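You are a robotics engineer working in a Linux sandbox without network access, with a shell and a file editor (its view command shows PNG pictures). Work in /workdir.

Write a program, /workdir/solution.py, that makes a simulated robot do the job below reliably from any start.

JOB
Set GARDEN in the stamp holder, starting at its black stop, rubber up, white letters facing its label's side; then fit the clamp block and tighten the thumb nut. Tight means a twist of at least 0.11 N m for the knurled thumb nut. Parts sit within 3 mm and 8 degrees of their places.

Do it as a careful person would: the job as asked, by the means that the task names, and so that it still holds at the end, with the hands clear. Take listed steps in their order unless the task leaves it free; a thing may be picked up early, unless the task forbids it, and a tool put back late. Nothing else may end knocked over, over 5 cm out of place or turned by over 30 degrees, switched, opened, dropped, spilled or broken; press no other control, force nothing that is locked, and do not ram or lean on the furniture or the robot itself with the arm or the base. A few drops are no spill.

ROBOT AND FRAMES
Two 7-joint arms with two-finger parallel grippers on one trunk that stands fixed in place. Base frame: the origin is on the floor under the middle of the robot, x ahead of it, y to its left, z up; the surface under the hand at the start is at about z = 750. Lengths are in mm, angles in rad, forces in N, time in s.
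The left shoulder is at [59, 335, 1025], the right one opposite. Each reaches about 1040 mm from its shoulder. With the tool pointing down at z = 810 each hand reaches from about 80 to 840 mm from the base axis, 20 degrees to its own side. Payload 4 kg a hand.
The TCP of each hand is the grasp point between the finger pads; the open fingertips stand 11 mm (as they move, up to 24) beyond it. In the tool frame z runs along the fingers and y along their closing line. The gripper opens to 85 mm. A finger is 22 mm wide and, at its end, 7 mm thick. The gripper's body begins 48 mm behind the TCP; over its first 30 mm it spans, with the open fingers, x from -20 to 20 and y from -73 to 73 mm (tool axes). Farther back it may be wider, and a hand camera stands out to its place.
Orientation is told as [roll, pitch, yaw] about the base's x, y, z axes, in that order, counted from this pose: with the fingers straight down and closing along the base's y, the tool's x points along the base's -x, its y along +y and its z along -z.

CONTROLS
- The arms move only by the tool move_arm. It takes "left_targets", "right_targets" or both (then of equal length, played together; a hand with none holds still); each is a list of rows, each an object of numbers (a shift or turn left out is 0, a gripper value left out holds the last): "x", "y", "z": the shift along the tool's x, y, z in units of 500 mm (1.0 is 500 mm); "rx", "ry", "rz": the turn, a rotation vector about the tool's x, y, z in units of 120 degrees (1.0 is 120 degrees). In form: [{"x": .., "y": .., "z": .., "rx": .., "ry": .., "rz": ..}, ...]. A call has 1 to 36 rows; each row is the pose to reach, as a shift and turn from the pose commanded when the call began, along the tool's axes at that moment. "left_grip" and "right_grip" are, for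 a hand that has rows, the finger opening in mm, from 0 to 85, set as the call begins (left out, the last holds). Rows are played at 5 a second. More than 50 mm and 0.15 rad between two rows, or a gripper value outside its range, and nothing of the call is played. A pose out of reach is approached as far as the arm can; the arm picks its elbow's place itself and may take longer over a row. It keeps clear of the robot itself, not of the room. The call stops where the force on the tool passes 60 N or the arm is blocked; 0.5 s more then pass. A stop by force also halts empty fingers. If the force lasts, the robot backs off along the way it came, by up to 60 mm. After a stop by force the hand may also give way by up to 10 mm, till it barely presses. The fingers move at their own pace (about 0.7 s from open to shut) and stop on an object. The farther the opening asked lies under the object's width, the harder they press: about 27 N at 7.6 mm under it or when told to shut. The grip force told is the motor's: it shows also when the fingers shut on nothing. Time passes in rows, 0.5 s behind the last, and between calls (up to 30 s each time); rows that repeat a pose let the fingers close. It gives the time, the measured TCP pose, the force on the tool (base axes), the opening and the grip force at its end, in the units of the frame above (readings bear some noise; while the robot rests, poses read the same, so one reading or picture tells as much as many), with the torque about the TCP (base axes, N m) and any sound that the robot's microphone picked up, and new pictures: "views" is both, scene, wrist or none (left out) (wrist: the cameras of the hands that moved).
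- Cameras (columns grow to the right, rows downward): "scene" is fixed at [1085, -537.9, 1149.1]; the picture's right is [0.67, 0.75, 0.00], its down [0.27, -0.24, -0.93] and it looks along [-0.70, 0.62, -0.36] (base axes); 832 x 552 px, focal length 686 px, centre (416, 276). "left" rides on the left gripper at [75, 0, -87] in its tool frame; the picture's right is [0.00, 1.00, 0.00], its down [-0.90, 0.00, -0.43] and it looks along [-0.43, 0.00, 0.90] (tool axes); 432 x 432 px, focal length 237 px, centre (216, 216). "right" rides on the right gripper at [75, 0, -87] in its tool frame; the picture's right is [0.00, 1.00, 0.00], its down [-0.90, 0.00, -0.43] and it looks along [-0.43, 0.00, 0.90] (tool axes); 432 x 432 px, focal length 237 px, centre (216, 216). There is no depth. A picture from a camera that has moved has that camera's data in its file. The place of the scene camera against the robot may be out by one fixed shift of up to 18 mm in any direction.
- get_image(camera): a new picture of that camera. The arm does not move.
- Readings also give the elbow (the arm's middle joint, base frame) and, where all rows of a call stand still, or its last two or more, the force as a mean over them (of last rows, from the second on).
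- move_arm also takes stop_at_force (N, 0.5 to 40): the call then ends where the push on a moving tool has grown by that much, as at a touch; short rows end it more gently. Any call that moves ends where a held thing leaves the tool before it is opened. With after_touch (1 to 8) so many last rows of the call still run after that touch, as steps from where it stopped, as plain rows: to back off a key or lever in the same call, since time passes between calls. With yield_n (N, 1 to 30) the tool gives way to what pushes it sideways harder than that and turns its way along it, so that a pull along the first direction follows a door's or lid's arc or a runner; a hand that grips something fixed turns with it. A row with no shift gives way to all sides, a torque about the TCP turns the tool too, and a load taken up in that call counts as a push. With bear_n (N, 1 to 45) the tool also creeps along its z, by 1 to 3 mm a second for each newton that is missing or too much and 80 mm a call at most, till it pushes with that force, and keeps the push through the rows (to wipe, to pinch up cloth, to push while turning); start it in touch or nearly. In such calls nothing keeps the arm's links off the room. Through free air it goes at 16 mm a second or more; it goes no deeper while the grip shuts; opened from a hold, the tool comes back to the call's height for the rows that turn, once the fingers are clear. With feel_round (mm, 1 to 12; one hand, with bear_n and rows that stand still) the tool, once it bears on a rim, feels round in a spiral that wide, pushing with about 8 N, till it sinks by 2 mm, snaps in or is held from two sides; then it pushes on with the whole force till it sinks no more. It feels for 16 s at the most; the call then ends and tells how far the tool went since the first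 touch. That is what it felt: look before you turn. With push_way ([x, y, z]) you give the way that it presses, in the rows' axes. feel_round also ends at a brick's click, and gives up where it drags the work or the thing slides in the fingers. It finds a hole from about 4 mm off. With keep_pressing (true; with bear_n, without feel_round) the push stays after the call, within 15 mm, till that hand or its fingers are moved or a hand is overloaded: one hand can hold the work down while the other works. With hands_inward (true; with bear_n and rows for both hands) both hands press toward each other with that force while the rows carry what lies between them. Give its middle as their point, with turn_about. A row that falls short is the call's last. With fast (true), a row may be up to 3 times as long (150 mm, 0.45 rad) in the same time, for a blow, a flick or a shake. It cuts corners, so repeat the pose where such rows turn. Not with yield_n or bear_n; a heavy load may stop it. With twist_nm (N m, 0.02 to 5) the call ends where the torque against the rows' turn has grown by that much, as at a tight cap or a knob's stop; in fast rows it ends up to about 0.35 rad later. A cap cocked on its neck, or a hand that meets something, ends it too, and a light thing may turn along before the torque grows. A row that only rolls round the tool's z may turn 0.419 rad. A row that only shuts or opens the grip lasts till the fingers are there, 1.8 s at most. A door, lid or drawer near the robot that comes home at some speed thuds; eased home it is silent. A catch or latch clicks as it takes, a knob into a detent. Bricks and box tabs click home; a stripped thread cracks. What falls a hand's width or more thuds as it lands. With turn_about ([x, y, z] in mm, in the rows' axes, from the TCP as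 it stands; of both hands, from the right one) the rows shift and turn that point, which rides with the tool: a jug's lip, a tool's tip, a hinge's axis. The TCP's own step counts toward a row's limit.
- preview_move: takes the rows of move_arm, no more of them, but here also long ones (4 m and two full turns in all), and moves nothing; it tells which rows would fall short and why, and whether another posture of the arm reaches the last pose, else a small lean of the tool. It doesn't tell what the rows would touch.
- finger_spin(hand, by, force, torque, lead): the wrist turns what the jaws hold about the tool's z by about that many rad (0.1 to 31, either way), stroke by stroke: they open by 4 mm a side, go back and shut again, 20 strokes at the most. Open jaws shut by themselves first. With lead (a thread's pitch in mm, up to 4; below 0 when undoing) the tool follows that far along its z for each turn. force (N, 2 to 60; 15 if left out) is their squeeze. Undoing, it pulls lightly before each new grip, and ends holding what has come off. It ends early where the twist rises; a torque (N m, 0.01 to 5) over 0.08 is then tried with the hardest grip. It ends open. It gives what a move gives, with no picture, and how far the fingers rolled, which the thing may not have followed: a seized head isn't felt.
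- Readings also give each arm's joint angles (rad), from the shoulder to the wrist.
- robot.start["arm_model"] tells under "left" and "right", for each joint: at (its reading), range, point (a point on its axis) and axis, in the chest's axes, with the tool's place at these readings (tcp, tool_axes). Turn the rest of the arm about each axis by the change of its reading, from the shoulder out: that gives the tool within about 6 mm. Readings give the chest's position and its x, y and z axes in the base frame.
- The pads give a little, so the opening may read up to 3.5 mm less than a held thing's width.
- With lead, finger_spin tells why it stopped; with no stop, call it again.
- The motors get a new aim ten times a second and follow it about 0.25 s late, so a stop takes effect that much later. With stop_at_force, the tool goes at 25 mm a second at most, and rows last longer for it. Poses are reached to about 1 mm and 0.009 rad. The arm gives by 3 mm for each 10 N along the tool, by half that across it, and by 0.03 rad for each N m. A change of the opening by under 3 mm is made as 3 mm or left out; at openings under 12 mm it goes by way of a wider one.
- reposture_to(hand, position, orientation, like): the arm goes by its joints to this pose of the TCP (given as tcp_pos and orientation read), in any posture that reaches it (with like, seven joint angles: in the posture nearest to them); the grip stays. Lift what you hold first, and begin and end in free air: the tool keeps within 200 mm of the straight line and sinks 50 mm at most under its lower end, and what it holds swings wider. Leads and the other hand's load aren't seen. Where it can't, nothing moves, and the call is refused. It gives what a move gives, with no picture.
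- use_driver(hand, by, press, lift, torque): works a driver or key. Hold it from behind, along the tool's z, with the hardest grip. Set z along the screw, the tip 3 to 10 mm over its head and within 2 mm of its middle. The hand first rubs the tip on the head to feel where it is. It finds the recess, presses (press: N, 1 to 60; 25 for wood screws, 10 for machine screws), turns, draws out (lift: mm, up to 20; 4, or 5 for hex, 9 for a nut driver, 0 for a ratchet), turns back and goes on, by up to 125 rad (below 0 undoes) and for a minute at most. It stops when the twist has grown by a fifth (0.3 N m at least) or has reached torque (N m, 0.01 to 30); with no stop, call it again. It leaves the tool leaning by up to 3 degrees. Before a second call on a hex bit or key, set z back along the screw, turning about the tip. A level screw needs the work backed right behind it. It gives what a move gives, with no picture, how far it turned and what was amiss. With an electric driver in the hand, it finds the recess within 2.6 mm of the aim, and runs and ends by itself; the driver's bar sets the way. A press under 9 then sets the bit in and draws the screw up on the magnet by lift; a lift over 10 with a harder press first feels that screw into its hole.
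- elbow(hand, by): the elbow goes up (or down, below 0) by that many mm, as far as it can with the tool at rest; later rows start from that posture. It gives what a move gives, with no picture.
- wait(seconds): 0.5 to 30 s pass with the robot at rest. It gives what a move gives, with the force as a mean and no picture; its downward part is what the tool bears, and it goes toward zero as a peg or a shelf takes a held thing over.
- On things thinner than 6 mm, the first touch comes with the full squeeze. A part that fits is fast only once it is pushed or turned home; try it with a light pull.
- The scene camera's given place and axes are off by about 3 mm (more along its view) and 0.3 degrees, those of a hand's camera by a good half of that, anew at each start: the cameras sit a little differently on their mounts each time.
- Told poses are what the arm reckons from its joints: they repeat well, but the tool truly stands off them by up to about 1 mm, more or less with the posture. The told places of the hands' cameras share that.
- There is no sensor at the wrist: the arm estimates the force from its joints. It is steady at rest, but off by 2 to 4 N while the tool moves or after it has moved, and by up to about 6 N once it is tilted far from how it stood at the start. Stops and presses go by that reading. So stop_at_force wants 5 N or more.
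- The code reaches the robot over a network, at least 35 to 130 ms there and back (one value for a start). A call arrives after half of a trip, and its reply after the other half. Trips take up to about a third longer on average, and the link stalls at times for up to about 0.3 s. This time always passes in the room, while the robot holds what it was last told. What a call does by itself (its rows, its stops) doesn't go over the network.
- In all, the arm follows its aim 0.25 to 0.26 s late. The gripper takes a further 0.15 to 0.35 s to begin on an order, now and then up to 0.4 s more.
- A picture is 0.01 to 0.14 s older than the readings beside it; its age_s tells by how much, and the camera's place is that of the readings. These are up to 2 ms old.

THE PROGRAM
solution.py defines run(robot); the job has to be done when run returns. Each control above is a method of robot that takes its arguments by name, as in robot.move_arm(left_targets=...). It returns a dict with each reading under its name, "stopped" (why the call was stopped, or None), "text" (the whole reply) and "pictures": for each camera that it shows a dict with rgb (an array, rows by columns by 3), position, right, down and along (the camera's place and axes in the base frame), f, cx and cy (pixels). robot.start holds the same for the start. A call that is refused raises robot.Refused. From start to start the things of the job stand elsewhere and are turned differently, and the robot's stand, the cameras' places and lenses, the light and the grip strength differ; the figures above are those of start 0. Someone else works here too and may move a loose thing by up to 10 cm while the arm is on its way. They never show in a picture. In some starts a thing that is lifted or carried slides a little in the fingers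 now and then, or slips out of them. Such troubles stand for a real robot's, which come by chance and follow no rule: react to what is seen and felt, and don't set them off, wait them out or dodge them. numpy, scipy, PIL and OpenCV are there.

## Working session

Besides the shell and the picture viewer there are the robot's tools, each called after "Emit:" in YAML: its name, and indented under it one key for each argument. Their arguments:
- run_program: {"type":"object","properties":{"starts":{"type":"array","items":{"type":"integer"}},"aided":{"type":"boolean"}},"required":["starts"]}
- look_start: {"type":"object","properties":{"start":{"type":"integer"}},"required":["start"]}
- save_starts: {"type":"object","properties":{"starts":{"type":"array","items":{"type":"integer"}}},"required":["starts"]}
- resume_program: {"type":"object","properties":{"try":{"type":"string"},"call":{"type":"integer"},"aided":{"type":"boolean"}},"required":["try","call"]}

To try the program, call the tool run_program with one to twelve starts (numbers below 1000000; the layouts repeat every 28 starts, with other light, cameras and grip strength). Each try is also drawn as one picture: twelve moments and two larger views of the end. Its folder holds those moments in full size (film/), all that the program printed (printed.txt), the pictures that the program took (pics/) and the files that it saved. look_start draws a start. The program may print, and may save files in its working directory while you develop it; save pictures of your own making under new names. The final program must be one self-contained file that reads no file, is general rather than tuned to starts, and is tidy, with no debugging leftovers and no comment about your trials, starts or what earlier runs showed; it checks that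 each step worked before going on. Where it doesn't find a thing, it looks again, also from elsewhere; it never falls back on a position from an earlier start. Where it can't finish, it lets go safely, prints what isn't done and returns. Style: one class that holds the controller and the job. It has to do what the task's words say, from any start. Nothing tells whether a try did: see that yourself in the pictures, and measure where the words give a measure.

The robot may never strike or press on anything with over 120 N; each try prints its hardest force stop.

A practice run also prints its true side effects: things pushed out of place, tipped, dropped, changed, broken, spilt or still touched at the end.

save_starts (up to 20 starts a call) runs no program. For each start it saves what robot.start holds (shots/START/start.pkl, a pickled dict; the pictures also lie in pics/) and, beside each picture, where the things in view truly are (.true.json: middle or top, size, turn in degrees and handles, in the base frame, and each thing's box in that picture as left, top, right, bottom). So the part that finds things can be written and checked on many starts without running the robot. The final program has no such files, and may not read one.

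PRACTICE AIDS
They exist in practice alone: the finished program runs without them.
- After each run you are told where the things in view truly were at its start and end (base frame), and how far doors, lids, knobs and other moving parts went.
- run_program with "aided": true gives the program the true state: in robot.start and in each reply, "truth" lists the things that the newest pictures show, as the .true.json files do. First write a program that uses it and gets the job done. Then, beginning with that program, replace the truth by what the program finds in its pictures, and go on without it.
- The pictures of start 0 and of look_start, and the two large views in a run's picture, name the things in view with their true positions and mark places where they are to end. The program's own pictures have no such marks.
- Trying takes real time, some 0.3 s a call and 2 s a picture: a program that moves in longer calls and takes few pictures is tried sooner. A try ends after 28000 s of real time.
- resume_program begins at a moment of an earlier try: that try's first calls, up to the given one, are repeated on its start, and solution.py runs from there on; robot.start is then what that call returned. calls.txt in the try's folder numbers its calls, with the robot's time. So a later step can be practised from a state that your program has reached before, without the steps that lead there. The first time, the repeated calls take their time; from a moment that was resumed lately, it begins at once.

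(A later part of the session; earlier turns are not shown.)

```bash
cd /workdir; cat src/f_job.py
```

```text
# ---------------------------------------------------------------------------------------- the job

COUNTS = {"holder": 1, "block": len(LETTERS), "clamp": 1, "nut": 1}
# The least match by which a part counts as being where it should be.
PRESENT = 0.27
# Over its place, the height at which a part meets the holder and the one that it is let go at.
ENTRY = {"block": (RAIL_Z - FLOOR_Z, 0.3), "clamp": (STUD_Z - FLOOR_Z, 0.0), "nut": (9.0, 5.5)}
# The shifts along and across the holder, and the turns, that are tried till a part goes in.
TRIALS = {"block": ((0, 0, 0), (0, 0.6, 0), (0, -0.6, 0), (3, 1.2, 0), (3, -1.2, 0)),
          "clamp": ((0, 0, 0), (0.6, 0, 0.012), (-0.6, 0, -0.012), (0, 0.6, 0), (0, -0.6, 0)), "nut": ((0, 0, 0),)}
TIGHT = 0.2


class Trouble(Exception):
    """A step did not go as planned."""


class StampSetter:
    """Drives the robot, keeps track of the parts and does the job."""

    def __init__(self, robot):
        self.robot, self.reading = robot, robot.start
        chest = pose_of(robot.start["chest position"], np.transpose(robot.start["chest axes"]))
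        self.arms = {hand: arm_geometry(robot.start["arm_model"][hand], chest) for hand in HANDS}
        self.mounts = {hand: np.eye(4) for hand in HANDS}
        self.board, self.held = find_board([self.view(camera) for camera in robot.start["pictures"]]), None
        self.parts, self.doubted, self.parked = [], [], set()
        self.surveys, self.fumbles, self.tight = 0, 0, False

    # The arms.

    def tool(self, hand):
        axes = Rotation.from_euler("xyz", self.reading[hand + "_orientation"]).as_matrix()
        return pose_of(self.reading[hand + "_tcp_pos"], axes @ DOWN)

    def width(self, hand):
        return self.reading[hand + "_width"]

    def outline(self, hand):
        """The corners of a gripper and of what it holds, in the tool frame."""
        if not self.held or self.held.hand != hand:
            return OUTLINE
        return np.r_[OUTLINE, apply(self.held.pose, corners([solid(self.held.part.kind)])[0])]

    def play(self, hand, poses, grip=None, **options):
        """Moves a tool through poses; returns whether it got to the last one without a stop."""
        if grip is not None:
            options[hand + "_grip"] = float(grip)
        for some in np.array_split(poses, len(poses) // 21 + 1):
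            back = inverse(self.tool(hand))
            rows = [untwist(back @ pose) / np.repeat([500, np.radians(120)], 3) for pose in some]
            options[hand + "_targets"] = [dict(zip(("x", "y", "z", "rx", "ry", "rz"), row.tolist())) for row in rows]
            self.reading = self.robot.move_arm(**options)
            error = untwist(inverse(some[-1]) @ self.tool(hand))
            if self.reading["stopped"] or np.linalg.norm(error[:3]) > 5 or np.linalg.norm(error[3:]) > 0.04:
                return False
        return True

    def grip(self, hand, opening):
        self.play(hand, self.tool(hand)[None], opening)

    def feel(self, hand, *goals, force=7):
        """Moves slowly through the goals till something is touched; returns how far the last is off."""
        starts = (self.tool(hand), *goals)
        self.play(hand, np.concatenate([between(a, b, step=5) for a, b in zip(starts, goals)]), stop_at_force=force)
        return np.linalg.norm(self.tool(hand)[:3, 3] - goals[-1][:3, 3])

    def rise(self, hand, way=Z, height=SAFE_Z):
        tool = self.tool(hand)
        goal = raised(tool, self.outline(hand), way, height)
        if goal[2, 3] > tool[2, 3] + 2:
            self.play(hand, between(tool, goal, step=14))

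    def travel(self, hand, goal, grip=None, height=SAFE_Z):
        """Brings a tool over a pose, or to it if that is high enough, by a way above all parts."""
        arm, outline = self.arms[hand], self.outline(hand)
        self.parked.discard(hand)
        self.rise(hand, Z, height)
        for _ in range(3):
            roll = posture(arm, goal).roll - arm.roll_sign * self.reading[hand + "_joint angles"][6]
            there = self.play(hand, raised(between(self.tool(hand), goal, roll), outline, Z, height), grip)
            self.check_hold()
            if there:
                return
        arm.shunned.append(goal)
        raise Trouble(f"the {hand} hand does not get where it should")

    def park(self, hand):
        if hand not in self.parked:
            side = 1 if hand == "left" else -1
            self.travel(hand, pose_of((360, side * 540, 1000), turn(Z, side * 2.4) @ DOWN))
            self.parked.add(hand)

    def make_way(self, hand):
        self.park(HANDS[hand == "left"])

    # Looking.

    def view(self, camera):
        """The view that a camera gave with the last reading."""
        grippers = [(self.tool(hand), gripper_boxes(self.width(hand))[:9 if hand == camera else None]) for hand in HANDS]
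        return view_of(self.reading["pictures"][camera], camera, self.mounts.get(camera, np.eye(4)), grippers)

    def picture(self, hand):
        self.play(hand, self.tool(hand)[None], views="wrist")
        return self.view(hand)

    def look(self, point, towards, distance=200):
        """A view of a point from above, with the camera facing a given way as nearly as it can."""
        choices = [(cost + 0.4 * (hand in self.parked), hand, tool)
                   for hand, tools, costs in viewpoints(point, np.arctan2(towards[1], towards[0]), distance)
                   for tool, cost in zip(tools, costs + reach_costs(self.arms[hand], tools))]
        _, hand, tool = min(choices, key=lambda choice: choice[0])
        self.make_way(hand)
        self.travel(hand, tool, OPEN)
        return self.picture(hand)

    def survey(self):
        """Finds all parts; each further round of pictures is taken from other places."""
        views = []
        for _ in range(3):
            board, across = self.board.pose, (80, 130, 40)[self.surveys % 3]
            places = grid(np.linspace(-290, 290, 5) if across == 80 else np.linspace(-350, 350, 6), (-across, across))
            points = apply(board, np.insert(places, 2, 16, 1))
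            for k in np.argsort(-points[:, 1]):
                inward = -np.sign(places[k, 1]) * board[:3, 1]
                views.append(self.look(points[k], turn(Z, 0.7 * (self.surveys % 3) * (-1) ** k) @ inward))
            self.surveys += 1
            self.locate(views)
            if len(self.parts) == sum(COUNTS.values()):
                return
        if any(self.named(name) is None for name in ["holder", *ORDER]):
            raise Trouble("not all parts are to be seen")

    def locate(self, views):
        """Brings the list of parts up to date: those known compete with what a search turns up."""
        if not self.parts:
            self.board = find_board(views, self.board.pose)
            adjust([self.board], [prior_of(self.board, RESTING)], views, (), (8, 6, 4, 3, 2, 1.5), self.mounts)
        board, known, holder, riders = self.board.pose, self.parts, self.named("holder"), self.contents()
        places = apply(board, np.insert(grid(np.arange(-420, 420, 3.5), np.arange(-240, 240, 3.5)), 2, 0, 1))[:, :2]
        seats, self.parts = [inverse(holder.pose) @ rider.pose for rider in riders], []
        for kind, count in COUNTS.items():
            former = [part for part in known if part.kind == kind]
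            for part in former:
                fit(part, views, known, *self.play_of(part))
            ranked = sorted(search(kind, board, views, places, self.parts, count + 4) + former,
                            key=lambda part: -self.belief(part, former))
            for part in ranked:
                full = sum(other.kind == kind for other in self.parts) == count
                if not full and self.belief(part, ()) > 0.2 and not any(overlap(part, other) for other in self.parts):
                    self.parts.append(part)
            if kind == "holder" and self.parts:
                for rider, seat in zip(riders, seats):
                    rider.pose = self.parts[0].pose @ seat
            if kind == "block" and not known:
                things = [self.board, *self.parts]
                adjust(things, [prior_of(thing, RESTING) for thing in things], views, (), (4, 3, 2, 1.5), self.mounts)
        for part in self.parts:
            part.votes = part.votes * 0.5
        self.read(self.parts, views)

    def belief(self, part, former):
        doubts = sum(kind == part.kind and np.linalg.norm(place - part.pose[:3, 3]) < 10 for kind, place in self.doubted)
        return credit(part, self.board.pose) + 0.06 * among(part, former) - 0.08 * doubts

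    def read(self, parts, views):
        """Reads the letters on those of the parts that are blocks, and names all blocks anew."""
        for part in parts:
            if part.kind == "block":
                part.votes = part.votes + sum(read_block(part, view, self.parts) for view in views)
        blocks = [part for part in self.parts if part.kind == "block"]
        if blocks:
            name_blocks(blocks)

    def play_of(self, part):
        """How freely a part may be fitted where it is, and the axes of that play."""
        if not among(part, self.contents()) or not self.is_placed(part):
            return RESTING, np.eye(3)
        return (ON_STUD if part.kind == "nut" else IN_CHANNEL), self.named("holder").pose[:3, :3]

    def refit(self, part, *views):
        """Fits a part anew near where it should be; returns whether it is there."""
        before, riders = part.pose, self.contents() if part.kind == "holder" else []
        fit(part, views, self.parts, *self.play_of(part))
        if part.kind == "nut":
            part.pose[:3, :3] = turn(swing(before[:3, 2], part.pose[:3, 2]), 1) @ before[:3, :3]
        if part.match < PRESENT:
            part.pose = before
        for rider in riders:
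            rider.pose = part.pose @ inverse(before) @ rider.pose
        return part.match >= PRESENT

    def confirm(self, part, *views):
        if not self.refit(part, *views):
            self.doubted.append((part.kind, part.pose[:3, 3]))
            raise Trouble(f"the {part.name} is not where it was")

    def inspect(self, block):
        """Takes a closer look at a block from two opposite sides."""
        heading = turn(Z, 0.8 * block.looks) @ block.pose[:3, 1 if block.pose[2, 2] ** 2 > 0.5 else 2]
        block.looks += 1
        views = [self.look(block.pose[:3, 3] + 25 * unit(way), way, 160) for way in (heading, -heading)]
        self.confirm(block, *views)
        self.read([block], views)

    # What is where.

    def named(self, name):
        return next((part for part in self.parts if part.name == name), None)

    def contents(self):
        """The parts that lie in or on the holder."""
        holder = self.named("holder")
        return [part for part in self.parts if holder and part is not holder
                and not (self.held and part is self.held.part) and within(holder, part.pose[:3, 3], 0)]

    def is_placed(self, part):
        if part.name not in ORDER:
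            return False
        error = inverse(self.named("holder").pose @ place_of(part.name)) @ part.pose
        square = np.abs(error[:3, :3] - SYMMETRIES[part.kind][:, :3, :3]).max((1, 2)).min() < 0.14
        lift = 9 if part.kind == "nut" else 2.5
        return square and np.abs(error[:2, 3]).max() < 2.2 and -2.5 < error[2, 3] < lift

    def relief(self, *left_out):
        return relief_of(self.board.pose, [part for part in self.parts if not among(part, left_out)])

    # Handling the parts.

    def check_hold(self):
        """Makes sure that the fingers still have what they took."""
        if self.held and not -4 < self.width(self.held.hand) - self.held.width < 2.5:
            raise Trouble(f"the {self.held.part.name} is not in the fingers")

    def carry_along(self):
        """Moves the held part, with what lies in it, to where the hand has it now."""
        held = self.held
        motion = self.tool(held.hand) @ held.pose @ inverse(held.part.pose)
        for part in (held.part, *held.riders):
            part.pose = motion @ part.pose

    def take(self, part, move):
        """Looks at a part from just above, then closes the fingers on it."""
        hand, grasp = move.hand, inverse(part.pose) @ move.start @ move.grasp
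        back = -(part.pose @ grasp)[:3, 2]
        self.make_way(hand) if not self.held else None
        self.travel(hand, raised(part.pose @ grasp, OUTLINE, back), move.width + GAP)
        view = self.picture(hand)
        if among(part, self.contents()):
            self.confirm(self.named("holder"), view)
        self.confirm(part, view)
        tool = part.pose @ grasp
        if self.feel(hand, raised(tool, OUTLINE, back), tool, force=8) > 2.5:
            self.arms[hand].shunned.append(tool)
            raise Trouble(f"the fingers met something on the way to the {part.name}")
        slack = (inverse(self.tool(hand)) @ tool)[:3, 3] * (1, 0, 1)
        self.grip(hand, 0)
        self.held = SimpleNamespace(hand=hand, part=part, width=move.width, pose=shifted(inverse(move.grasp), slack),
                                    origin=move.start, riders=self.contents() if part.kind == "holder" else [])
        part.pose = part.pose @ grasp @ inverse(move.grasp)
        self.check_hold()

    def release(self):
        """Opens the fingers and draws them back along their own line."""
        hand, width = self.held.hand, self.held.width
        self.carry_along()
        self.held = None
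        self.grip(hand, width + GAP)
        self.rise(hand, -self.tool(hand)[:3, 2])

    def set_down(self, goal, height=SAFE_Z):
        """Carries the held part to a pose on the board and lets it go there."""
        held = self.held
        tool = goal @ inverse(held.pose)
        self.travel(held.hand, tool, height=height)
        if self.feel(held.hand, raised(tool, self.outline(held.hand), Z, height), shifted(tool, 0.2 * Z)) > 7:
            self.arms[held.hand].shunned.append(tool)
            raise Trouble(f"something is in the way of the {held.part.name}")
        self.check_hold()
        self.release()
        held.part.pose = pose_of((*held.part.pose[:2, 3], goal[2, 3]), level(held.part.kind, held.part.pose))

    def set_aside(self):
        """Sets the held part down on the nearest free spot."""
        held = self.held
        if held.part.kind == "holder":
            return self.set_down(held.origin)
        relief, grasp = self.relief(held.part), inverse(held.pose)
        rests = resting_poses(held.part.kind, relief)
        only = SimpleNamespace(poses=grasp[None], widths=np.array([held.width]))
        costs = grasp_costs(self.arms, relief, only, rests)[:, HANDS.index(held.hand), 0]
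        way = inverse(self.tool(held.hand)) @ rests @ grasp
        costs += np.linalg.norm(way[:, :3, 3], axis=1) / 150 + (3 - np.trace(way[:, :3, :3], axis1=1, axis2=2)) / 8
        self.set_down(rests[costs.argmin()] if np.isfinite(costs).any() else held.origin)

    def sight_in(self):
        """Measures the holder and the held part in one picture."""
        held, view = self.held, self.picture(self.held.hand)
        tool, part = self.tool(held.hand), held.part
        self.check_hold()
        self.carry_along()
        self.confirm(self.named("holder"), view)
        fit(part, [view], self.parts, IN_FINGERS, tool[:3, :3])
        seen = inverse(tool) @ part.pose
        slip = np.linalg.norm((seen - held.pose)[:3, 3]), angle_between(seen[:3, 2], held.pose[:3, 2])
        held.seen = seen
        held.pose = pose_of(seen[:3, 3], held.pose[:3, :3])
        if part.match < PRESENT or slip[0] > 2.5 or slip[1] > 0.07:
            raise Trouble(f"the {part.name} has shifted in the fingers")

    def insert(self, spin):
        """Lowers the held part into its place in the holder; a block is then slid towards the stop."""
        held, holder = self.held, self.named("holder")
        hand, kind = held.hand, held.part.kind
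        meeting, rest = ENTRY[kind]

        def tool_at(x, y, angle, z):
            shift = pose_of((x + 6 * (kind == "block"), y, z), turn(Z, angle))
            return holder.pose @ place_of(held.part.name) @ shift @ spin @ inverse(held.pose)

        self.travel(hand, tool_at(0, 0, 0, rest))
        self.sight_in()
        hover = tool_at(0, 0, 0, meeting + 2.5)
        if self.feel(hand, raised(hover, self.outline(hand)), hover) > 2.5:
            raise Trouble("something lies on the holder")
        for trial in TRIALS[kind]:
            self.sight_in()
            if self.feel(hand, tool_at(*trial, meeting + 2.5), tool_at(*trial, rest)) < 4:
                break
            self.play(hand, between(self.tool(hand), tool_at(*trial, meeting + 5), step=14))
            self.feel(hand, tool_at(*trial, meeting + 2.5))
        else:
            raise Trouble(f"the {held.part.name} does not go in")
        if kind == "block":
            self.feel(hand, shifted(self.tool(hand), -7.2 * holder.pose[:3, 0]))
        self.check_hold()
        if kind == "nut":
            self.spin(hand, 7, 0.05)
        self.release()
        held.part.pose = holder.pose @ place_of(held.part.name) @ pose_of(rest * Z) @ spin
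        view = self.picture(hand)
        self.confirm(holder, view)
        self.confirm(held.part, view)

    def spin(self, hand, angle, torque):
        self.reading = self.robot.finger_spin(hand=hand, by=angle, force=15, torque=torque, lead=1.0)
        return self.reading["stopped"]

    # The steps of the job.

    def fetch(self, part):
        """Makes the next move that brings a part towards its place."""
        spins = SYMMETRIES[part.kind][SYMMETRIES[part.kind][:, 2, 2] > 0]
        place = self.named("holder").pose @ place_of(part.name)
        move = plan_move(self.arms, self.relief(part), part, place @ spins,
                         seating_costs(self.arms, part.kind, place @ spins))
        if move is None:
            raise Trouble(f"there is no way to take hold of the {part.name}")
        self.take(part, move)
        if move.last:
            self.insert(inverse(place) @ move.end)
        else:
            self.set_down(move.end)

    def clear_away(self, part):
        """Moves a part from where it is in the way to a free spot on the board."""
        relief = self.relief(part)
        rests = resting_poses(part.kind, self.relief())
        costs = grasp_costs(self.arms, relief, GRASPS[part.kind], rests)
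        costs += (np.linalg.norm(rests[:, :3, 3] - part.pose[:3, 3], axis=1) / 300 + 1 - rests[:, 2, 2])[:, None, None]
        move = plan_move(self.arms, relief, part, rests, costs)
        if move is None:
            raise Trouble(f"there is no way to move the {part.name} aside")
        self.take(part, move)
        self.set_down(move.end)

    def bring_holder(self):
        """Moves the holder to where both hands can work on it, if it is not there; returns whether it did."""
        holder = self.named("holder")
        relief = self.relief(holder, *self.contents())
        lasting = self.relief(holder, *map(self.named, ORDER))
        here = holder.pose[None]
        if np.isfinite(work_costs(self.arms, relief, here, 22) + tightening_costs(self.arms, lasting, here, 22).min()):
            return False
        goals, costs = work_poses(self.arms, relief, lasting, holder)
        move = plan_move(self.arms, relief, holder, goals,
                         grasp_costs(self.arms, relief, GRASPS["holder"], goals) + costs[:, None, None])
        if move is None:
            raise Trouble("there is no way to bring the holder within reach")
        self.take(holder, move)
        low = max(BOARD_Z, holder.pose[2, 3] - STUD_Z) + 9
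        way = raised(between(self.tool(move.hand), move.end @ move.grasp, step=8), self.outline(move.hand), Z, low)
        points = np.r_[(*gripper_skin(move.width), apply(self.held.pose, skin([solid("holder")], 12)))]
        self.set_down(move.end, low if headroom(relief.wide, way, points).min() > 2 else SAFE_Z)
        self.confirm(holder, self.picture(move.hand))
        return True

    def tighten(self):
        """One hand keeps the holder still while the other runs the nut down and tightens it."""
        holder, nut = self.named("holder"), self.named("nut")
        costs = tightening_costs(self.arms, self.relief(holder, *self.contents()), holder.pose[None], 16)[0]
        k, grasp = np.unravel_index(costs.argmin(), costs.shape)
        helper, turner = HANDS[k], HANDS[1 - k]
        self.take(holder, SimpleNamespace(hand=helper, start=holder.pose, grasp=STEADYING.poses[grasp],
                                          width=STEADYING.widths[grasp]))
        self.held = None
        tools = holder.pose @ TURNING @ SYMMETRIES["nut"][:24]
        seat = inverse(holder.pose) @ tools[np.abs(posture(self.arms[turner], tools).roll).argmin()]
        self.travel(turner, holder.pose @ seat, SIZES["nut"][0] + GAP)
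        view = self.picture(turner)
        self.confirm(holder, view)
        self.confirm(nut, view)
        tool = shifted(holder.pose @ seat, 1.5 * Z)
        if self.feel(turner, raised(tool, OUTLINE), tool) > 2.5:
            raise Trouble("the fingers do not get round the nut")
        for _ in range(8):
            if self.spin(turner, 10, TIGHT):
                self.tight = True
                break
            now = self.tool(turner)
            self.feel(turner, pose_of(tool[:3, 3], turn(swing(now[:3, 2], -Z), 1) @ now[:3, :3]))
        self.rise(turner)
        view = self.picture(turner)
        self.refit(holder, view)
        self.refit(nut, view)
        self.park(turner)
        self.grip(helper, SIZES["holder"][1] + GAP)
        self.rise(helper, -self.tool(helper)[:3, 2])

    def step(self):
        """Does the next thing that the job needs."""
        parts = [self.named(name) for name in ORDER]
        done = list(itertools.takewhile(self.is_placed, parts))
        if self.bring_holder():
            return
        if self.is_placed(parts[-1]):
            return self.tighten()
        part = parts[len(done)]
        strays = [other for other in self.contents() if not among(other, [*done, part])]
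        if strays:
            back = inverse(self.named("holder").pose)
            return self.clear_away(max(strays, key=lambda stray: (back @ stray.pose)[[0, 2], 3] @ (1, 4)))
        if part.kind == "block" and part.looks < 2 and min(part.sure_letter, part.sure_turn) < 1:
            return self.inspect(part)
        self.fetch(part)

    def recover(self):
        """Frees both hands, setting down what one of them holds."""
        for _ in range(3):
            try:
                if self.held:
                    self.check_hold()
                    self.set_aside()
            except Trouble:
                if self.width(self.held.hand) < 5:
                    break
        self.held = None
        for hand in HANDS:
            self.grip(hand, min(self.width(hand) + GAP, OPEN))
            self.rise(hand, -self.tool(hand)[:3, 2])

    def work(self):
        lost = True
        for _ in range(70):
            try:
                if lost:
                    self.survey()
                    lost = False
                self.step()
            except (Trouble, self.robot.Refused) as trouble:
                print(f"Looking again: {trouble}.")
                self.recover()
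                lost, self.fumbles = True, self.fumbles + 1
            if self.tight or self.fumbles > 3:
                break
        for hand in HANDS:
            self.park(hand)


def run(robot):
    StampSetter(robot).work()
```

```bash
cd /workdir; cat src/c_vision.py src/d_find.py
```

```text
# -------------------------------------------------------------------------------------- pictures

def project(view, points):
    """The pixel and the depth of each point."""
    seen = apply(inverse(view.camera), points) @ view.lens.T
    return seen[..., :2] / np.maximum(seen[..., 2:], 1.0), seen[..., 2]


def sample(image, pixels):
    """The image's values at an array of pixels."""
    count = pixels.size // 2
    where = np.resize(pixels.astype(np.float32), (count // 64 + 1, 64, 2))
    values = cv2.remap(image, where, None, cv2.INTER_LINEAR, borderMode=cv2.BORDER_CONSTANT)
    return values.reshape((-1,) + image.shape[2:])[:count].reshape(pixels.shape[:-1] + image.shape[2:])


def cover(view, pose, boxes):
    """The mask of the pixels that some boxes cover."""
    mask = np.zeros(view.rgb.shape[:2], np.uint8)
    for box in apply(pose, corners(boxes)):
        pixels, depth = project(view, box)
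        if depth.min() > 1:
            cv2.fillConvexPoly(mask, cv2.convexHull(pixels.round().astype(np.int32)), 1)
    return mask


def edge_layers(logs):
    """For each direction, how plainly an edge runs that way at each pixel, from 0 to 1."""
    dx, dy = (cv2.Sobel(logs, -1, *order, scale=0.125) for order in ((1, 0), (0, 1)))
    even, odd = (cv2.GaussianBlur(part.sum(2), (0, 0), 0.8) for part in (dy * dy - dx * dx, -2 * dx * dy))
    layers = []
    for angle in np.arange(BINS) * 2 * np.pi / BINS:
        along = np.sqrt(np.maximum(even * np.cos(angle) + odd * np.sin(angle) - 0.3 * np.hypot(even, odd), 0))
        layers.append(np.clip((along - 0.012) / (along + 0.04), 0, 1).astype(np.float32))
    return layers


def view_of(picture, hand, mount, grippers):
    """A picture with its camera and its layers of colours and edges; grippers are masked out."""
    axes = Rotation.from_matrix(np.transpose([picture[key] for key in ("right", "down", "along")]))
    view = SimpleNamespace(
        hand=hand, rgb=picture["rgb"].astype(np.float32),
        camera=pose_of(picture["position"], axes.as_matrix()) @ mount,
        lens=np.array([[picture["f"], 0, picture["cx"] - 0.5], [0, picture["f"], picture["cy"] - 0.5],
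                       [0, 0, 1]]))
    hidden = sum((cover(view, tool, boxes) for tool, boxes in grippers), np.zeros(view.rgb.shape[:2]))
    view.free = cv2.erode(np.uint8(hidden == 0), np.ones((5, 5)), borderValue=0).astype(np.float32)
    red, green, blue = view.rgb.transpose(2, 0, 1)
    mat = view.rgb[(green > 1.2 * red) & (green > 1.1 * blue) & (green > 45)]
    if len(mat) > 2000:
        view.rgb *= np.float32(MAT / np.median(mat, 0))
    smooth = cv2.GaussianBlur(view.rgb, (0, 0), 0.7)
    logs = np.log(smooth + 12)
    a, b = logs[..., 0] - logs[..., 1], logs[..., 1] - logs[..., 2]
    colours = [np.minimum(1, 1.5 * np.exp(-0.5 * ((a - a0) / da) ** 2 - 0.5 * ((b - b0) / db) ** 2))
               for a0, b0, da, db in COLOURS.values()]
    colours += [np.clip((115 - smooth.max(2)) / 45, 0, 1) * (1 - colours[0]), 1 - colours[0]]
    edges = edge_layers(logs)
    disc = cv2.getStructuringElement(cv2.MORPH_ELLIPSE, (5, 5))
    view.colours, view.sharp = np.float16(colours), np.float16(edges)
    view.wide = np.float16([cv2.blur(cv2.dilate(layer, disc), (3, 3)) for layer in edges])
    return view


def evidence(model, poses, views, sharp=False, masks=None):
    """For each pose, how well edges and colours match the views, and how much of it they show.

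    Edges are summed by the way they run, so that long ones cannot make up for the others.
    """
    count = len(model.points)
    ways = np.where(np.abs(model.tangents).max(1) > 0.99, np.abs(model.tangents).argmax(1), 2)
    groups = np.eye(4, dtype=np.float32)[np.r_[ways, np.full(len(model.spots), 3)]]
    found, shown = np.zeros((2, len(poses), 4))
    points = np.r_[model.points, model.spots, model.points + model.tangents]
    points = np.c_[points, np.ones(len(points))].T.astype(np.float32)
    normals = np.r_[model.normals[:, 0], model.normals[:, 1], model.facing]
    offsets = (normals * np.r_[model.points, model.points, model.spots]).sum(1)
    for view, mask in zip(views, masks or itertools.repeat(True)):
        height, width = view.free.shape
        pixels, depth = project(view, poses[:, :3, 3])
        margin = np.abs(model.boxes).max() * view.lens[0, 0] / np.maximum(depth, 1)
        near = np.flatnonzero((depth > 40) & (np.abs(pixels - view.lens[:2, 2]).max(1) < width / 2 + margin))
        for some in np.array_split(near, len(near) // 1500 + 1) if len(near) else ():
            seen = (view.lens @ inverse(view.camera)[:3] @ poses[some]).astype(np.float32) @ points
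            u, v = (seen[:, k] / np.maximum(seen[:, 2], 1) for k in (0, 1))
            way = cv2.phase(u[:, -count:] - u[:, :count], v[:, -count:] - v[:, :count])
            cell = ((v[:, :-count] + 0.5).clip(0, height - 1).astype(np.int32) * width
                    + (u[:, :-count] + 0.5).clip(0, width - 1).astype(np.int32))
            eye = np.einsum("nji,nj->ni", poses[some, :3, :3], view.camera[:3, 3] - poses[some, :3, 3])
            faces = (eye @ normals.T - offsets) / np.linalg.norm(eye, axis=1)[:, None]
            one, two, front = np.split(faces, (count, 2 * count), axis=1)
            weight = np.c_[np.where(model.smooth, one * two < 0, np.maximum(one, two) > 0.12), front > 0.2]
            weight = (weight & mask) * view.free.take(cell) * np.float32(np.minimum(1, (230 / depth[some, None]) ** 2))
            layers = (way * (BINS / np.pi) + 0.5).astype(np.int32) % BINS
            edges = (view.sharp if sharp else view.wide).take(layers * (height * width) + cell[:, :count])
            colours = view.colours.take(model.layers * (height * width) + cell[:, count:])
            found[some] += (np.c_[edges, colours] * weight) @ groups
            shown[some] += weight @ groups
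    overall = found[:, :3].sum(1) / (shown[:, :3].sum(1) + 3)
    weakest = ((found[:, :3] + 3 * overall[:, None]) / (shown[:, :3] + 3)).min(1)
    return (overall + weakest) / 2, found[:, 3] / (shown[:, 3] + 1), shown[:, :3].sum(1)


# ---------------------------------------------------------------------------------- finding parts

def half_extent(kind, axes, direction):
    """How far a part with these axes reaches from its middle in a direction."""
    local = np.einsum("...ji,...j->...i", axes, direction) * solid(kind)[1]
    if kind == "nut":
        return np.hypot(local[..., 0], local[..., 1]) + np.abs(local[..., 2])
    return np.abs(local).sum(-1)


def past_edge(board, places):
    """How far places lie outside the board, and the way out over its nearest edge."""
    local = (places[..., :2] - board[:2, 3]) @ board[:2, :2]
    over = np.abs(local) - BOARD_SIZE[:2] / 2
    out = np.sign(local) * (np.arange(2) == over.argmax(-1)[..., None])
    return over.max(-1), out @ board[:3, :2].T


def settle(kind, board, places, axes):
    """The poses of parts at rest: on the board, on the table, or tipped over the board's edge."""
    over, out = past_edge(board, places)
    reach = half_extent(kind, axes, out)
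    tipped = (over > 0) & (over < reach)
    tilt = np.arcsin(np.where(tipped, np.minimum(BOARD_SIZE[2] / np.maximum(over + reach, 1), 0.5), 0))
    ground = np.where(over <= 0, BOARD_Z, np.where(tipped, BOARD_Z - over * np.sin(tilt), TABLE_Z))
    lean = Rotation.from_rotvec(np.cross(Z, out) * tilt[:, None]).as_matrix()
    return pose_of(np.c_[places, ground] + lean[:, :, 2] * half_extent(kind, axes, Z)[..., None], lean @ axes)


def level(kind, pose):
    """The part's axes, turned the shortest way till it stands on a face."""
    axes = pose[:3, :3]
    if kind == "nut" and abs(axes[2, 2]) < 0.7:
        lean = swing(axes[:, 2], axes[:, 2] * (1, 1, 0))
    else:
        up = np.abs(axes[2]).argmax()
        lean = swing(axes[:, up] * np.sign(axes[2, up]), Z)
    return Rotation.from_rotvec(lean).as_matrix() @ axes


def in_sight(view, points, part, others):
    """Which points of a part are in the picture and not hidden by a gripper or another part."""
    pixels, depth = project(view, points)
    shown = (depth > 40) & (sample(view.free, pixels) > 0.99)
    for other in others:
        if other is not part and other.kind != "board" and shown.any():
            back = inverse(other.pose)
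            shown &= ~crosses(apply(back, points), apply(back, view.camera[:3, 3]), other.model.boxes)
    return shown


def edge_matches(part, view, others, reach):
    """The part's edge samples that a view shows, the edges found near them, and their weights."""
    model, eye = part.model, apply(inverse(part.pose), view.camera[:3, 3])
    faces = np.einsum("nkj,nj->nk", model.normals, unit(eye - model.points))
    points = apply(part.pose, model.points)
    shown = np.where(model.smooth, faces.prod(1) < 0, faces.max(1) > 0.12)
    shown &= in_sight(view, points, part, others) & ~crosses(model.points, eye, model.boxes)
    if shown.sum() < 5:
        return None
    pixels = project(view, points[shown])[0]
    along = unit(project(view, points[shown] + model.tangents[shown] @ part.pose[:3, :3].T)[0] - pixels)
    across = along[:, ::-1] * (1, -1)
    steps = np.arange(-reach - 1, reach + 1.01, 0.5)
    strip = (pixels[:, None, None] + steps[:, None, None] * across[:, None, None]
             + np.arange(-1.5, 2)[:, None] * along[:, None, None])
    profile = sample(view.rgb, strip).mean(2)
    change = profile[:, 2:] - profile[:, :-2]
    slope = np.abs(change @ (1, -1, 0)) if part.kind == "board" else np.linalg.norm(change, axis=2)
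    before, middle, after, steps = slope[:, :-2], slope[:, 1:-1], slope[:, 2:], steps[2:-2]
    peaks = np.sqrt(middle) * ((middle > before) & (middle >= after)) * np.exp(-(steps / reach) ** 2)
    best = np.arange(len(peaks)), peaks.argmax(1)
    bend = np.minimum(before[best] - 2 * middle[best] + after[best], -1e-6)
    offset = steps[best[1]] + (0.25 * (before[best] - after[best]) / bend).clip(-0.5, 0.5)
    weight = (peaks[best] > 0) * np.clip((middle[best] - 3) / (6 + 0.08 * profile.mean((1, 2))), 0, 1)
    return points[shown], across, offset, weight


def prior_of(part, play, axes=np.eye(3)):
    """A part's present pose as a belief: play is in mm along the axes and round them at its rim."""
    return part.pose, axes, np.array(play) / np.repeat([1, np.linalg.norm(solid(part.kind)[1])], 3)


def adjust(parts, priors, views, others=(), reaches=(2.5, 1.5, 1.5), mounts=None):
    """Moves parts till their edges lie on those in the views; with mounts, the cameras as well."""
    size = 6 * (len(parts) + len(views) + len(HANDS))
    slack = np.tile((0.4, 0.4, 0.4, 0.0015, 0.0015, 0.0015), len(views))
    slack = np.r_[slack, np.tile((2, 2, 2, 0.005, 0.005, 0.005), len(HANDS)) * (1 if mounts else 1e-3)]
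    for reach in reaches:
        matrix, vector, blocks = np.zeros((size, size)), np.zeros(size), []
        for (i, part), (j, view) in itertools.product(enumerate(parts), enumerate(views)):
            matches = edge_matches(part, view, [*parts, *others], reach)
            if matches is None:
                continue
            points, across, offset, weight = matches
            seen = apply(inverse(view.camera), points)
            gain = np.c_[across, -(across * seen[:, :2]).sum(1) / seen[:, 2]] * view.lens[0, 0] / seen[:, 2:]
            pull = gain @ view.camera[:3, :3].T
            by_camera = -np.c_[gain, np.cross(seen, gain)]
            rows = np.c_[pull, np.cross(points - part.pose[:3, 3], pull), by_camera, by_camera]
            slots = np.array([i, len(parts) + j, len(parts) + len(views) + HANDS.index(view.hand)])
            blocks.append(((6 * slots[:, None] + np.arange(6)).ravel(), rows, offset, weight))
        for i, (part, (rest, axes, spread)) in enumerate(zip(parts, priors)):
            error = np.r_[rest[:3, 3] - part.pose[:3, 3], untwist(rest @ inverse(part.pose))[3:]]
            rows = np.kron(np.eye(2), axes.T) / spread[:, None]
            matrix[6 * i:6 * i + 6, 6 * i:6 * i + 6] = rows.T @ rows
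            vector[6 * i:6 * i + 6] = rows.T @ rows @ error
        cameras = np.arange(6 * len(parts), size)
        matrix[cameras, cameras] = slack ** -2
        if mounts:
            vector[-12:] = -np.concatenate([untwist(mounts[hand]) for hand in HANDS]) * slack[-12:] ** -2
        step = np.zeros(size)
        for scale in (0.6 * reach, 0.3 * reach, 0.25 * reach):
            full_matrix, full_vector = matrix.copy(), vector.copy()
            for slots, rows, offset, weight in blocks:
                trust = weight / (1 + ((offset - rows @ step[slots]) / scale) ** 2) / 0.6 ** 2
                full_matrix[np.ix_(slots, slots)] += rows.T @ (rows * trust[:, None])
                full_vector[slots] += rows.T @ (offset * trust)
            step = np.linalg.solve(full_matrix, full_vector)
        step = step.reshape(-1, 6)
        for part, six in zip(parts, step):
            part.pose = pose_of(part.pose[:3, 3] + six[:3], twist(six)[:3, :3] @ part.pose[:3, :3])
        for hand, six in zip(HANDS, step[-2:]) if mounts else ():
            mounts[hand] = mounts[hand] @ twist(six)
            for view in views:
                if view.hand == hand:
                    view.camera = view.camera @ twist(six)


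# The ways a part can rest: its axes, the range of its heading and the step to search it with.
ON_SIDE = turn(X, np.pi / 2)
RESTS = {"block": ((np.eye(3), 90, 15), (ON_SIDE @ ON_SIDE, 90, 15), (ON_SIDE, 360, 12)),
         "clamp": ((np.eye(3), 180, 7.5), (ON_SIDE, 180, 7.5)),
         "nut": ((np.eye(3), 1, 1), (ON_SIDE, 180, 15)), "holder": ((np.eye(3), 360, 3),)}
TINTS = {"block": ("red", "wood", "dark"), "clamp": ("grey",), "nut": ("brass", "wood"),
         "holder": ("brown",)}
# How freely a fit may move a part, by where it is: in mm along some axes and round them at its rim.
LOOSE = (3, 3, 2.5, 2.5, 2.5, 3)
RESTING = (3, 3, 0.2, 0.08, 0.08, 3)
IN_CHANNEL = (3, 0.4, 0.2, 0.1, 0.1, 0.3)
ON_STUD = (0.4, 0.4, 3, 0.1, 0.1, 0.1)
IN_FINGERS = (2, 0.4, 0.5, 0.1, 1, 0.1)


def match(kind, poses, views, samples=None, **how):
    """How well the views bear out each pose, from 0 to 1; fewer samples give a quick guess."""
    model = SimpleNamespace(**{name: rows[:samples] for name, rows in vars(MODELS[kind]).items()})
    edges, colours, _ = evidence(model, poses, views, **how)
    return edges * (0.25 + 0.75 * colours)


def sight_masks(part, views, others):
    """For each view, which of a part's samples are hidden neither by itself nor by anything else."""
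    points = np.r_[part.model.points, part.model.spots]
    return [in_sight(view, apply(part.pose, points), part, others)
            & ~crosses(points, apply(inverse(part.pose), view.camera[:3, 3]), part.model.boxes)
            for view in views]


def rate(part, views, others):
    """Notes how well the views bear a part out, and how many of its edge samples they show."""
    masks = sight_masks(part, views, others)
    part.match = match(part.kind, part.pose[None], views, sharp=True, masks=masks)[0]
    part.shown = evidence(part.model, part.pose[None], views, masks=masks)[2][0]


def fit(part, views, others, play, axes=np.eye(3), starts=None):
    """Fits a part within some play: by random trials that close in, then by its edges."""
    prior = rest, _, spread = prior_of(part, play, axes)
    masks = sight_masks(part, views, others) if starts is None else None
    poses = rest[None] if starts is None else starts
    noise = np.random.default_rng(0).normal(size=(4, 400, 6)) * spread * (np.array(play) > 0.5)
    for steps, scale, sharp in zip(noise, (1, 0.6, 0.35, 0.2), (False, False, True, True)):
        steps[:len(poses)] = 0
        poses = poses[np.arange(len(steps)) % len(poses)]
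        poses = pose_of(poses[:, :3, 3] + scale * steps[:, :3] @ axes.T,
                        Rotation.from_rotvec(scale * steps[:, 3:] @ axes.T).as_matrix() @ poses[:, :3, :3])
        away = np.linalg.norm(poses[:, :3, 3] - rest[:3, 3], axis=1)
        poses = poses[np.argsort(0.003 * away - match(part.kind, poses, views, sharp=sharp, masks=masks))[:10]]
    part.pose = poses[0]
    adjust([part], [prior if starts is None else prior_of(part, play)], views, others)
    rate(part, views, others)


def lay_flat(part):
    """Puts a part squarely on the board or the table, if that is where it all but is."""
    axes = level(part.kind, part.pose)
    ground = part.pose[2, 3] - half_extent(part.kind, axes, Z)
    surface = BOARD_Z if ground > BOARD_Z - 4.5 else TABLE_Z
    lean = angle_between(axes[2], part.pose[2, :3])
    if abs(ground - surface) < 2.5 and lean < 1.8 / np.linalg.norm(solid(part.kind)[1, 1:]):
        part.pose = pose_of(part.pose[:3, 3] + (surface - ground) * Z, axes)


def likely_places(kind, board, views, places):
    """Those places where the views show the part's colours with edges nearby."""
    points = settle(kind, board, places, np.eye(3))[:, :3, 3] - (kind == "holder") * 6 * Z
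    votes, seen = np.zeros(len(places)), np.zeros(len(places))
    for view in views:
        tint = np.float32(view.colours[[LAYERS.index(name) for name in TINTS[kind]]]).max(0)
        busy = cv2.dilate(np.float32(view.wide).max(0), np.ones((25, 25))) > 0.25
        pixels, depth = project(view, points)
        layers = np.dstack([cv2.dilate(tint, np.ones((5, 5))) * busy * view.free, view.free])
        vote, free = sample(layers, pixels).T * ((depth > 40) & (depth < 400))
        votes, seen = votes + vote, seen + free
    return places[votes > 0.55 * seen + 0.01]


def within(part, places, margin):
    """Which places lie over a part, or within a margin of it."""
    points = np.concatenate([places[..., :2], np.full(places.shape[:-1] + (1,), part.pose[2, 3])], -1)
    local = (points - part.pose[:3, 3]) @ level(part.kind, part.pose)
    return (np.abs(local) < solid(part.kind)[1] + margin).all(-1)


def search(kind, board, views, places, others, count):
    """Up to so many separate parts of a kind near the places, fitted and ranked by their match."""
    holders = [other for other in others if other.kind == "holder"]
    on_holder = places[within(holders[0], places, 0)] if holders else places[:0]
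    places = likely_places(kind, board, views, places)
    axes = np.concatenate([turn(Z, np.radians(np.arange(0, span, step))) @ rest
                           for rest, span, step in RESTS[kind]])
    if not len(places):
        return []
    poses = [settle(kind, board, places.repeat(len(axes), 0), np.tile(axes, (len(places), 1, 1)))]
    for holder, floor in itertools.product(holders, (FLOOR_Z, RAIL_Z)):
        heights = holder.pose[2, 3] + floor + half_extent(kind, axes, Z)
        middles = np.c_[on_holder, np.zeros(len(on_holder))][:, None] + heights[:, None] * Z
        poses.append(pose_of(middles, axes).reshape(-1, 4, 4))
    poses = np.concatenate(poses)
    for other in others:
        poses = poses[~inside(other, poses[:, :3, 3], 3)]
    for samples, keep in ((16, 30000), (45, 3000), (None, 1500)):
        poses = poses[np.argsort(-match(kind, poses, views, samples))[:keep]]
    found = []
    while len(poses) and len(found) < count:
        here = np.linalg.norm(poses[:, :2, 3] - poses[0, :2, 3], axis=1) < 14
        part = part_of(kind, poses[0])
        fit(part, views, others, LOOSE, starts=poses[here][:10])
        lay_flat(part)
        fit(part, views, others, RESTING)
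        found.append(part)
        poses = poses[~here]
    return sorted(found, key=lambda part: -part.match)


def inside(part, points, margin=0.0):
    """Which points lie in a part, or within a margin of it."""
    local = apply(inverse(part.pose), points)[..., None, :]
    return ((local > part.model.boxes[:, 0] - margin) & (local < part.model.boxes[:, 1] + margin)).all(-1).any(-1)


def credit(part, board):
    """How far to believe in a part that a search has turned up."""
    aloft = part.pose[2, 3] - half_extent(part.kind, part.pose[:3, :3], Z) > BOARD_Z + 3
    astray = max(past_edge(board, part.pose[:3, 3])[0] - 40, 0)
    return part.match * part.shown / (part.shown + 25) * (0.8 if aloft else 1) - astray / 800


def overlap(one, other):
    """Whether the core of either part lies in the other."""
    return any(inside(a, apply(b.pose, 0.5 * corners(b.model.boxes[:1])[0] + 0.5 * b.model.boxes[0].mean(0))).any()
               for a, b in ((one, other), (other, one)))


def find_board(views, near=None):
    """The board's best pose on a grid: all over the table, or close round an earlier guess."""
    if near is None:
        places = grid(np.arange(400, 900, 14.0), np.arange(-400, 400, 14.0))
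        axes = turn(Z, np.radians(np.arange(0, 180, 4)))
    else:
        places = near[:2, 3] + grid(*[np.arange(-42, 43, 3.0)] * 2)
        axes = turn(Z, np.radians(np.arange(-7, 7.1, 0.7))) @ near[:3, :3]
    poses = pose_of(np.insert(places, 2, (TABLE_Z + BOARD_Z) / 2, 1)[:, None], axes).reshape(-1, 4, 4)
    edges, colours, _ = evidence(MODELS["board"], poses, views)
    best = (colours + (0 if near is None else 0.3) * edges).argmax()
    board = part_of("board", poses[best])
    board.match = colours[best]
    return board


FACES = block_faces()


def read_block(part, view, others):
    """A view's votes for each of a block's eight turns and each letter."""
    votes = np.zeros((len(TURNS), len(LETTERS)))
    for (k, spin), (points, normal, patterns) in itertools.product(enumerate(TURNS), FACES):
        pose = part.pose @ spin
        points = apply(pose, points)
        facing = unit(view.camera[:3, 3] - points.mean((0, 1))) @ pose[:3, :3] @ normal
        if facing < 0.2 or not in_sight(view, points[3::7, 3::7].reshape(-1, 3), part, others).all():
            continue
        pixels, depth = project(view, points)
        rgb = sample(view.rgb, pixels) + 4
        windows = np.lib.stride_tricks.sliding_window_view(rgb[..., 0], (29, 29)).reshape(49, -1)
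        likeness = np.maximum(standardised(windows) @ patterns.T, 0).max(0)
        red, green = rgb[5:-5, 5:-5, 0], rgb[5:-5, 5:-5, 1]
        contrast = np.clip((red.std() / red.mean() - 0.16) * 10, -1, 1)
        detail = min(1.0, facing * (200 / depth.mean()) ** 2)
        votes[k] -= detail * max(contrast, 0) * np.log(1.05 - likeness ** 2)
        mark = np.clip(np.log(red.mean() / green.mean()) * 5 - 2.2, -1, 1) if normal[2] else contrast
        votes[k] += min(1.0, 3 * detail) * mark
    return votes


def name_blocks(blocks):
    """Gives each block the letter and the turn that the votes speak for, and notes how sure that is."""
    votes = np.array([block.votes.max(0) for block in blocks])
    rows, letters = linear_sum_assignment(-votes)
    for row, letter in zip(rows, letters):
        block, rival = blocks[row], votes.copy()
        rival[row, letter] = -1e3
        turns = np.argsort(-block.votes[:, letter])
        block.name = LETTERS[letter]
        block.sure_letter = votes[rows, letters].sum() - rival[linear_sum_assignment(-rival)].sum()
        block.sure_turn = block.votes[turns[0], letter] - block.votes[turns[1], letter]
        block.pose = block.pose @ TURNS[turns[0]]
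        block.votes = block.votes[[np.abs(TURNS[turns[0]] @ spin - TURNS).sum((1, 2)).argmin() for spin in TURNS]]
```

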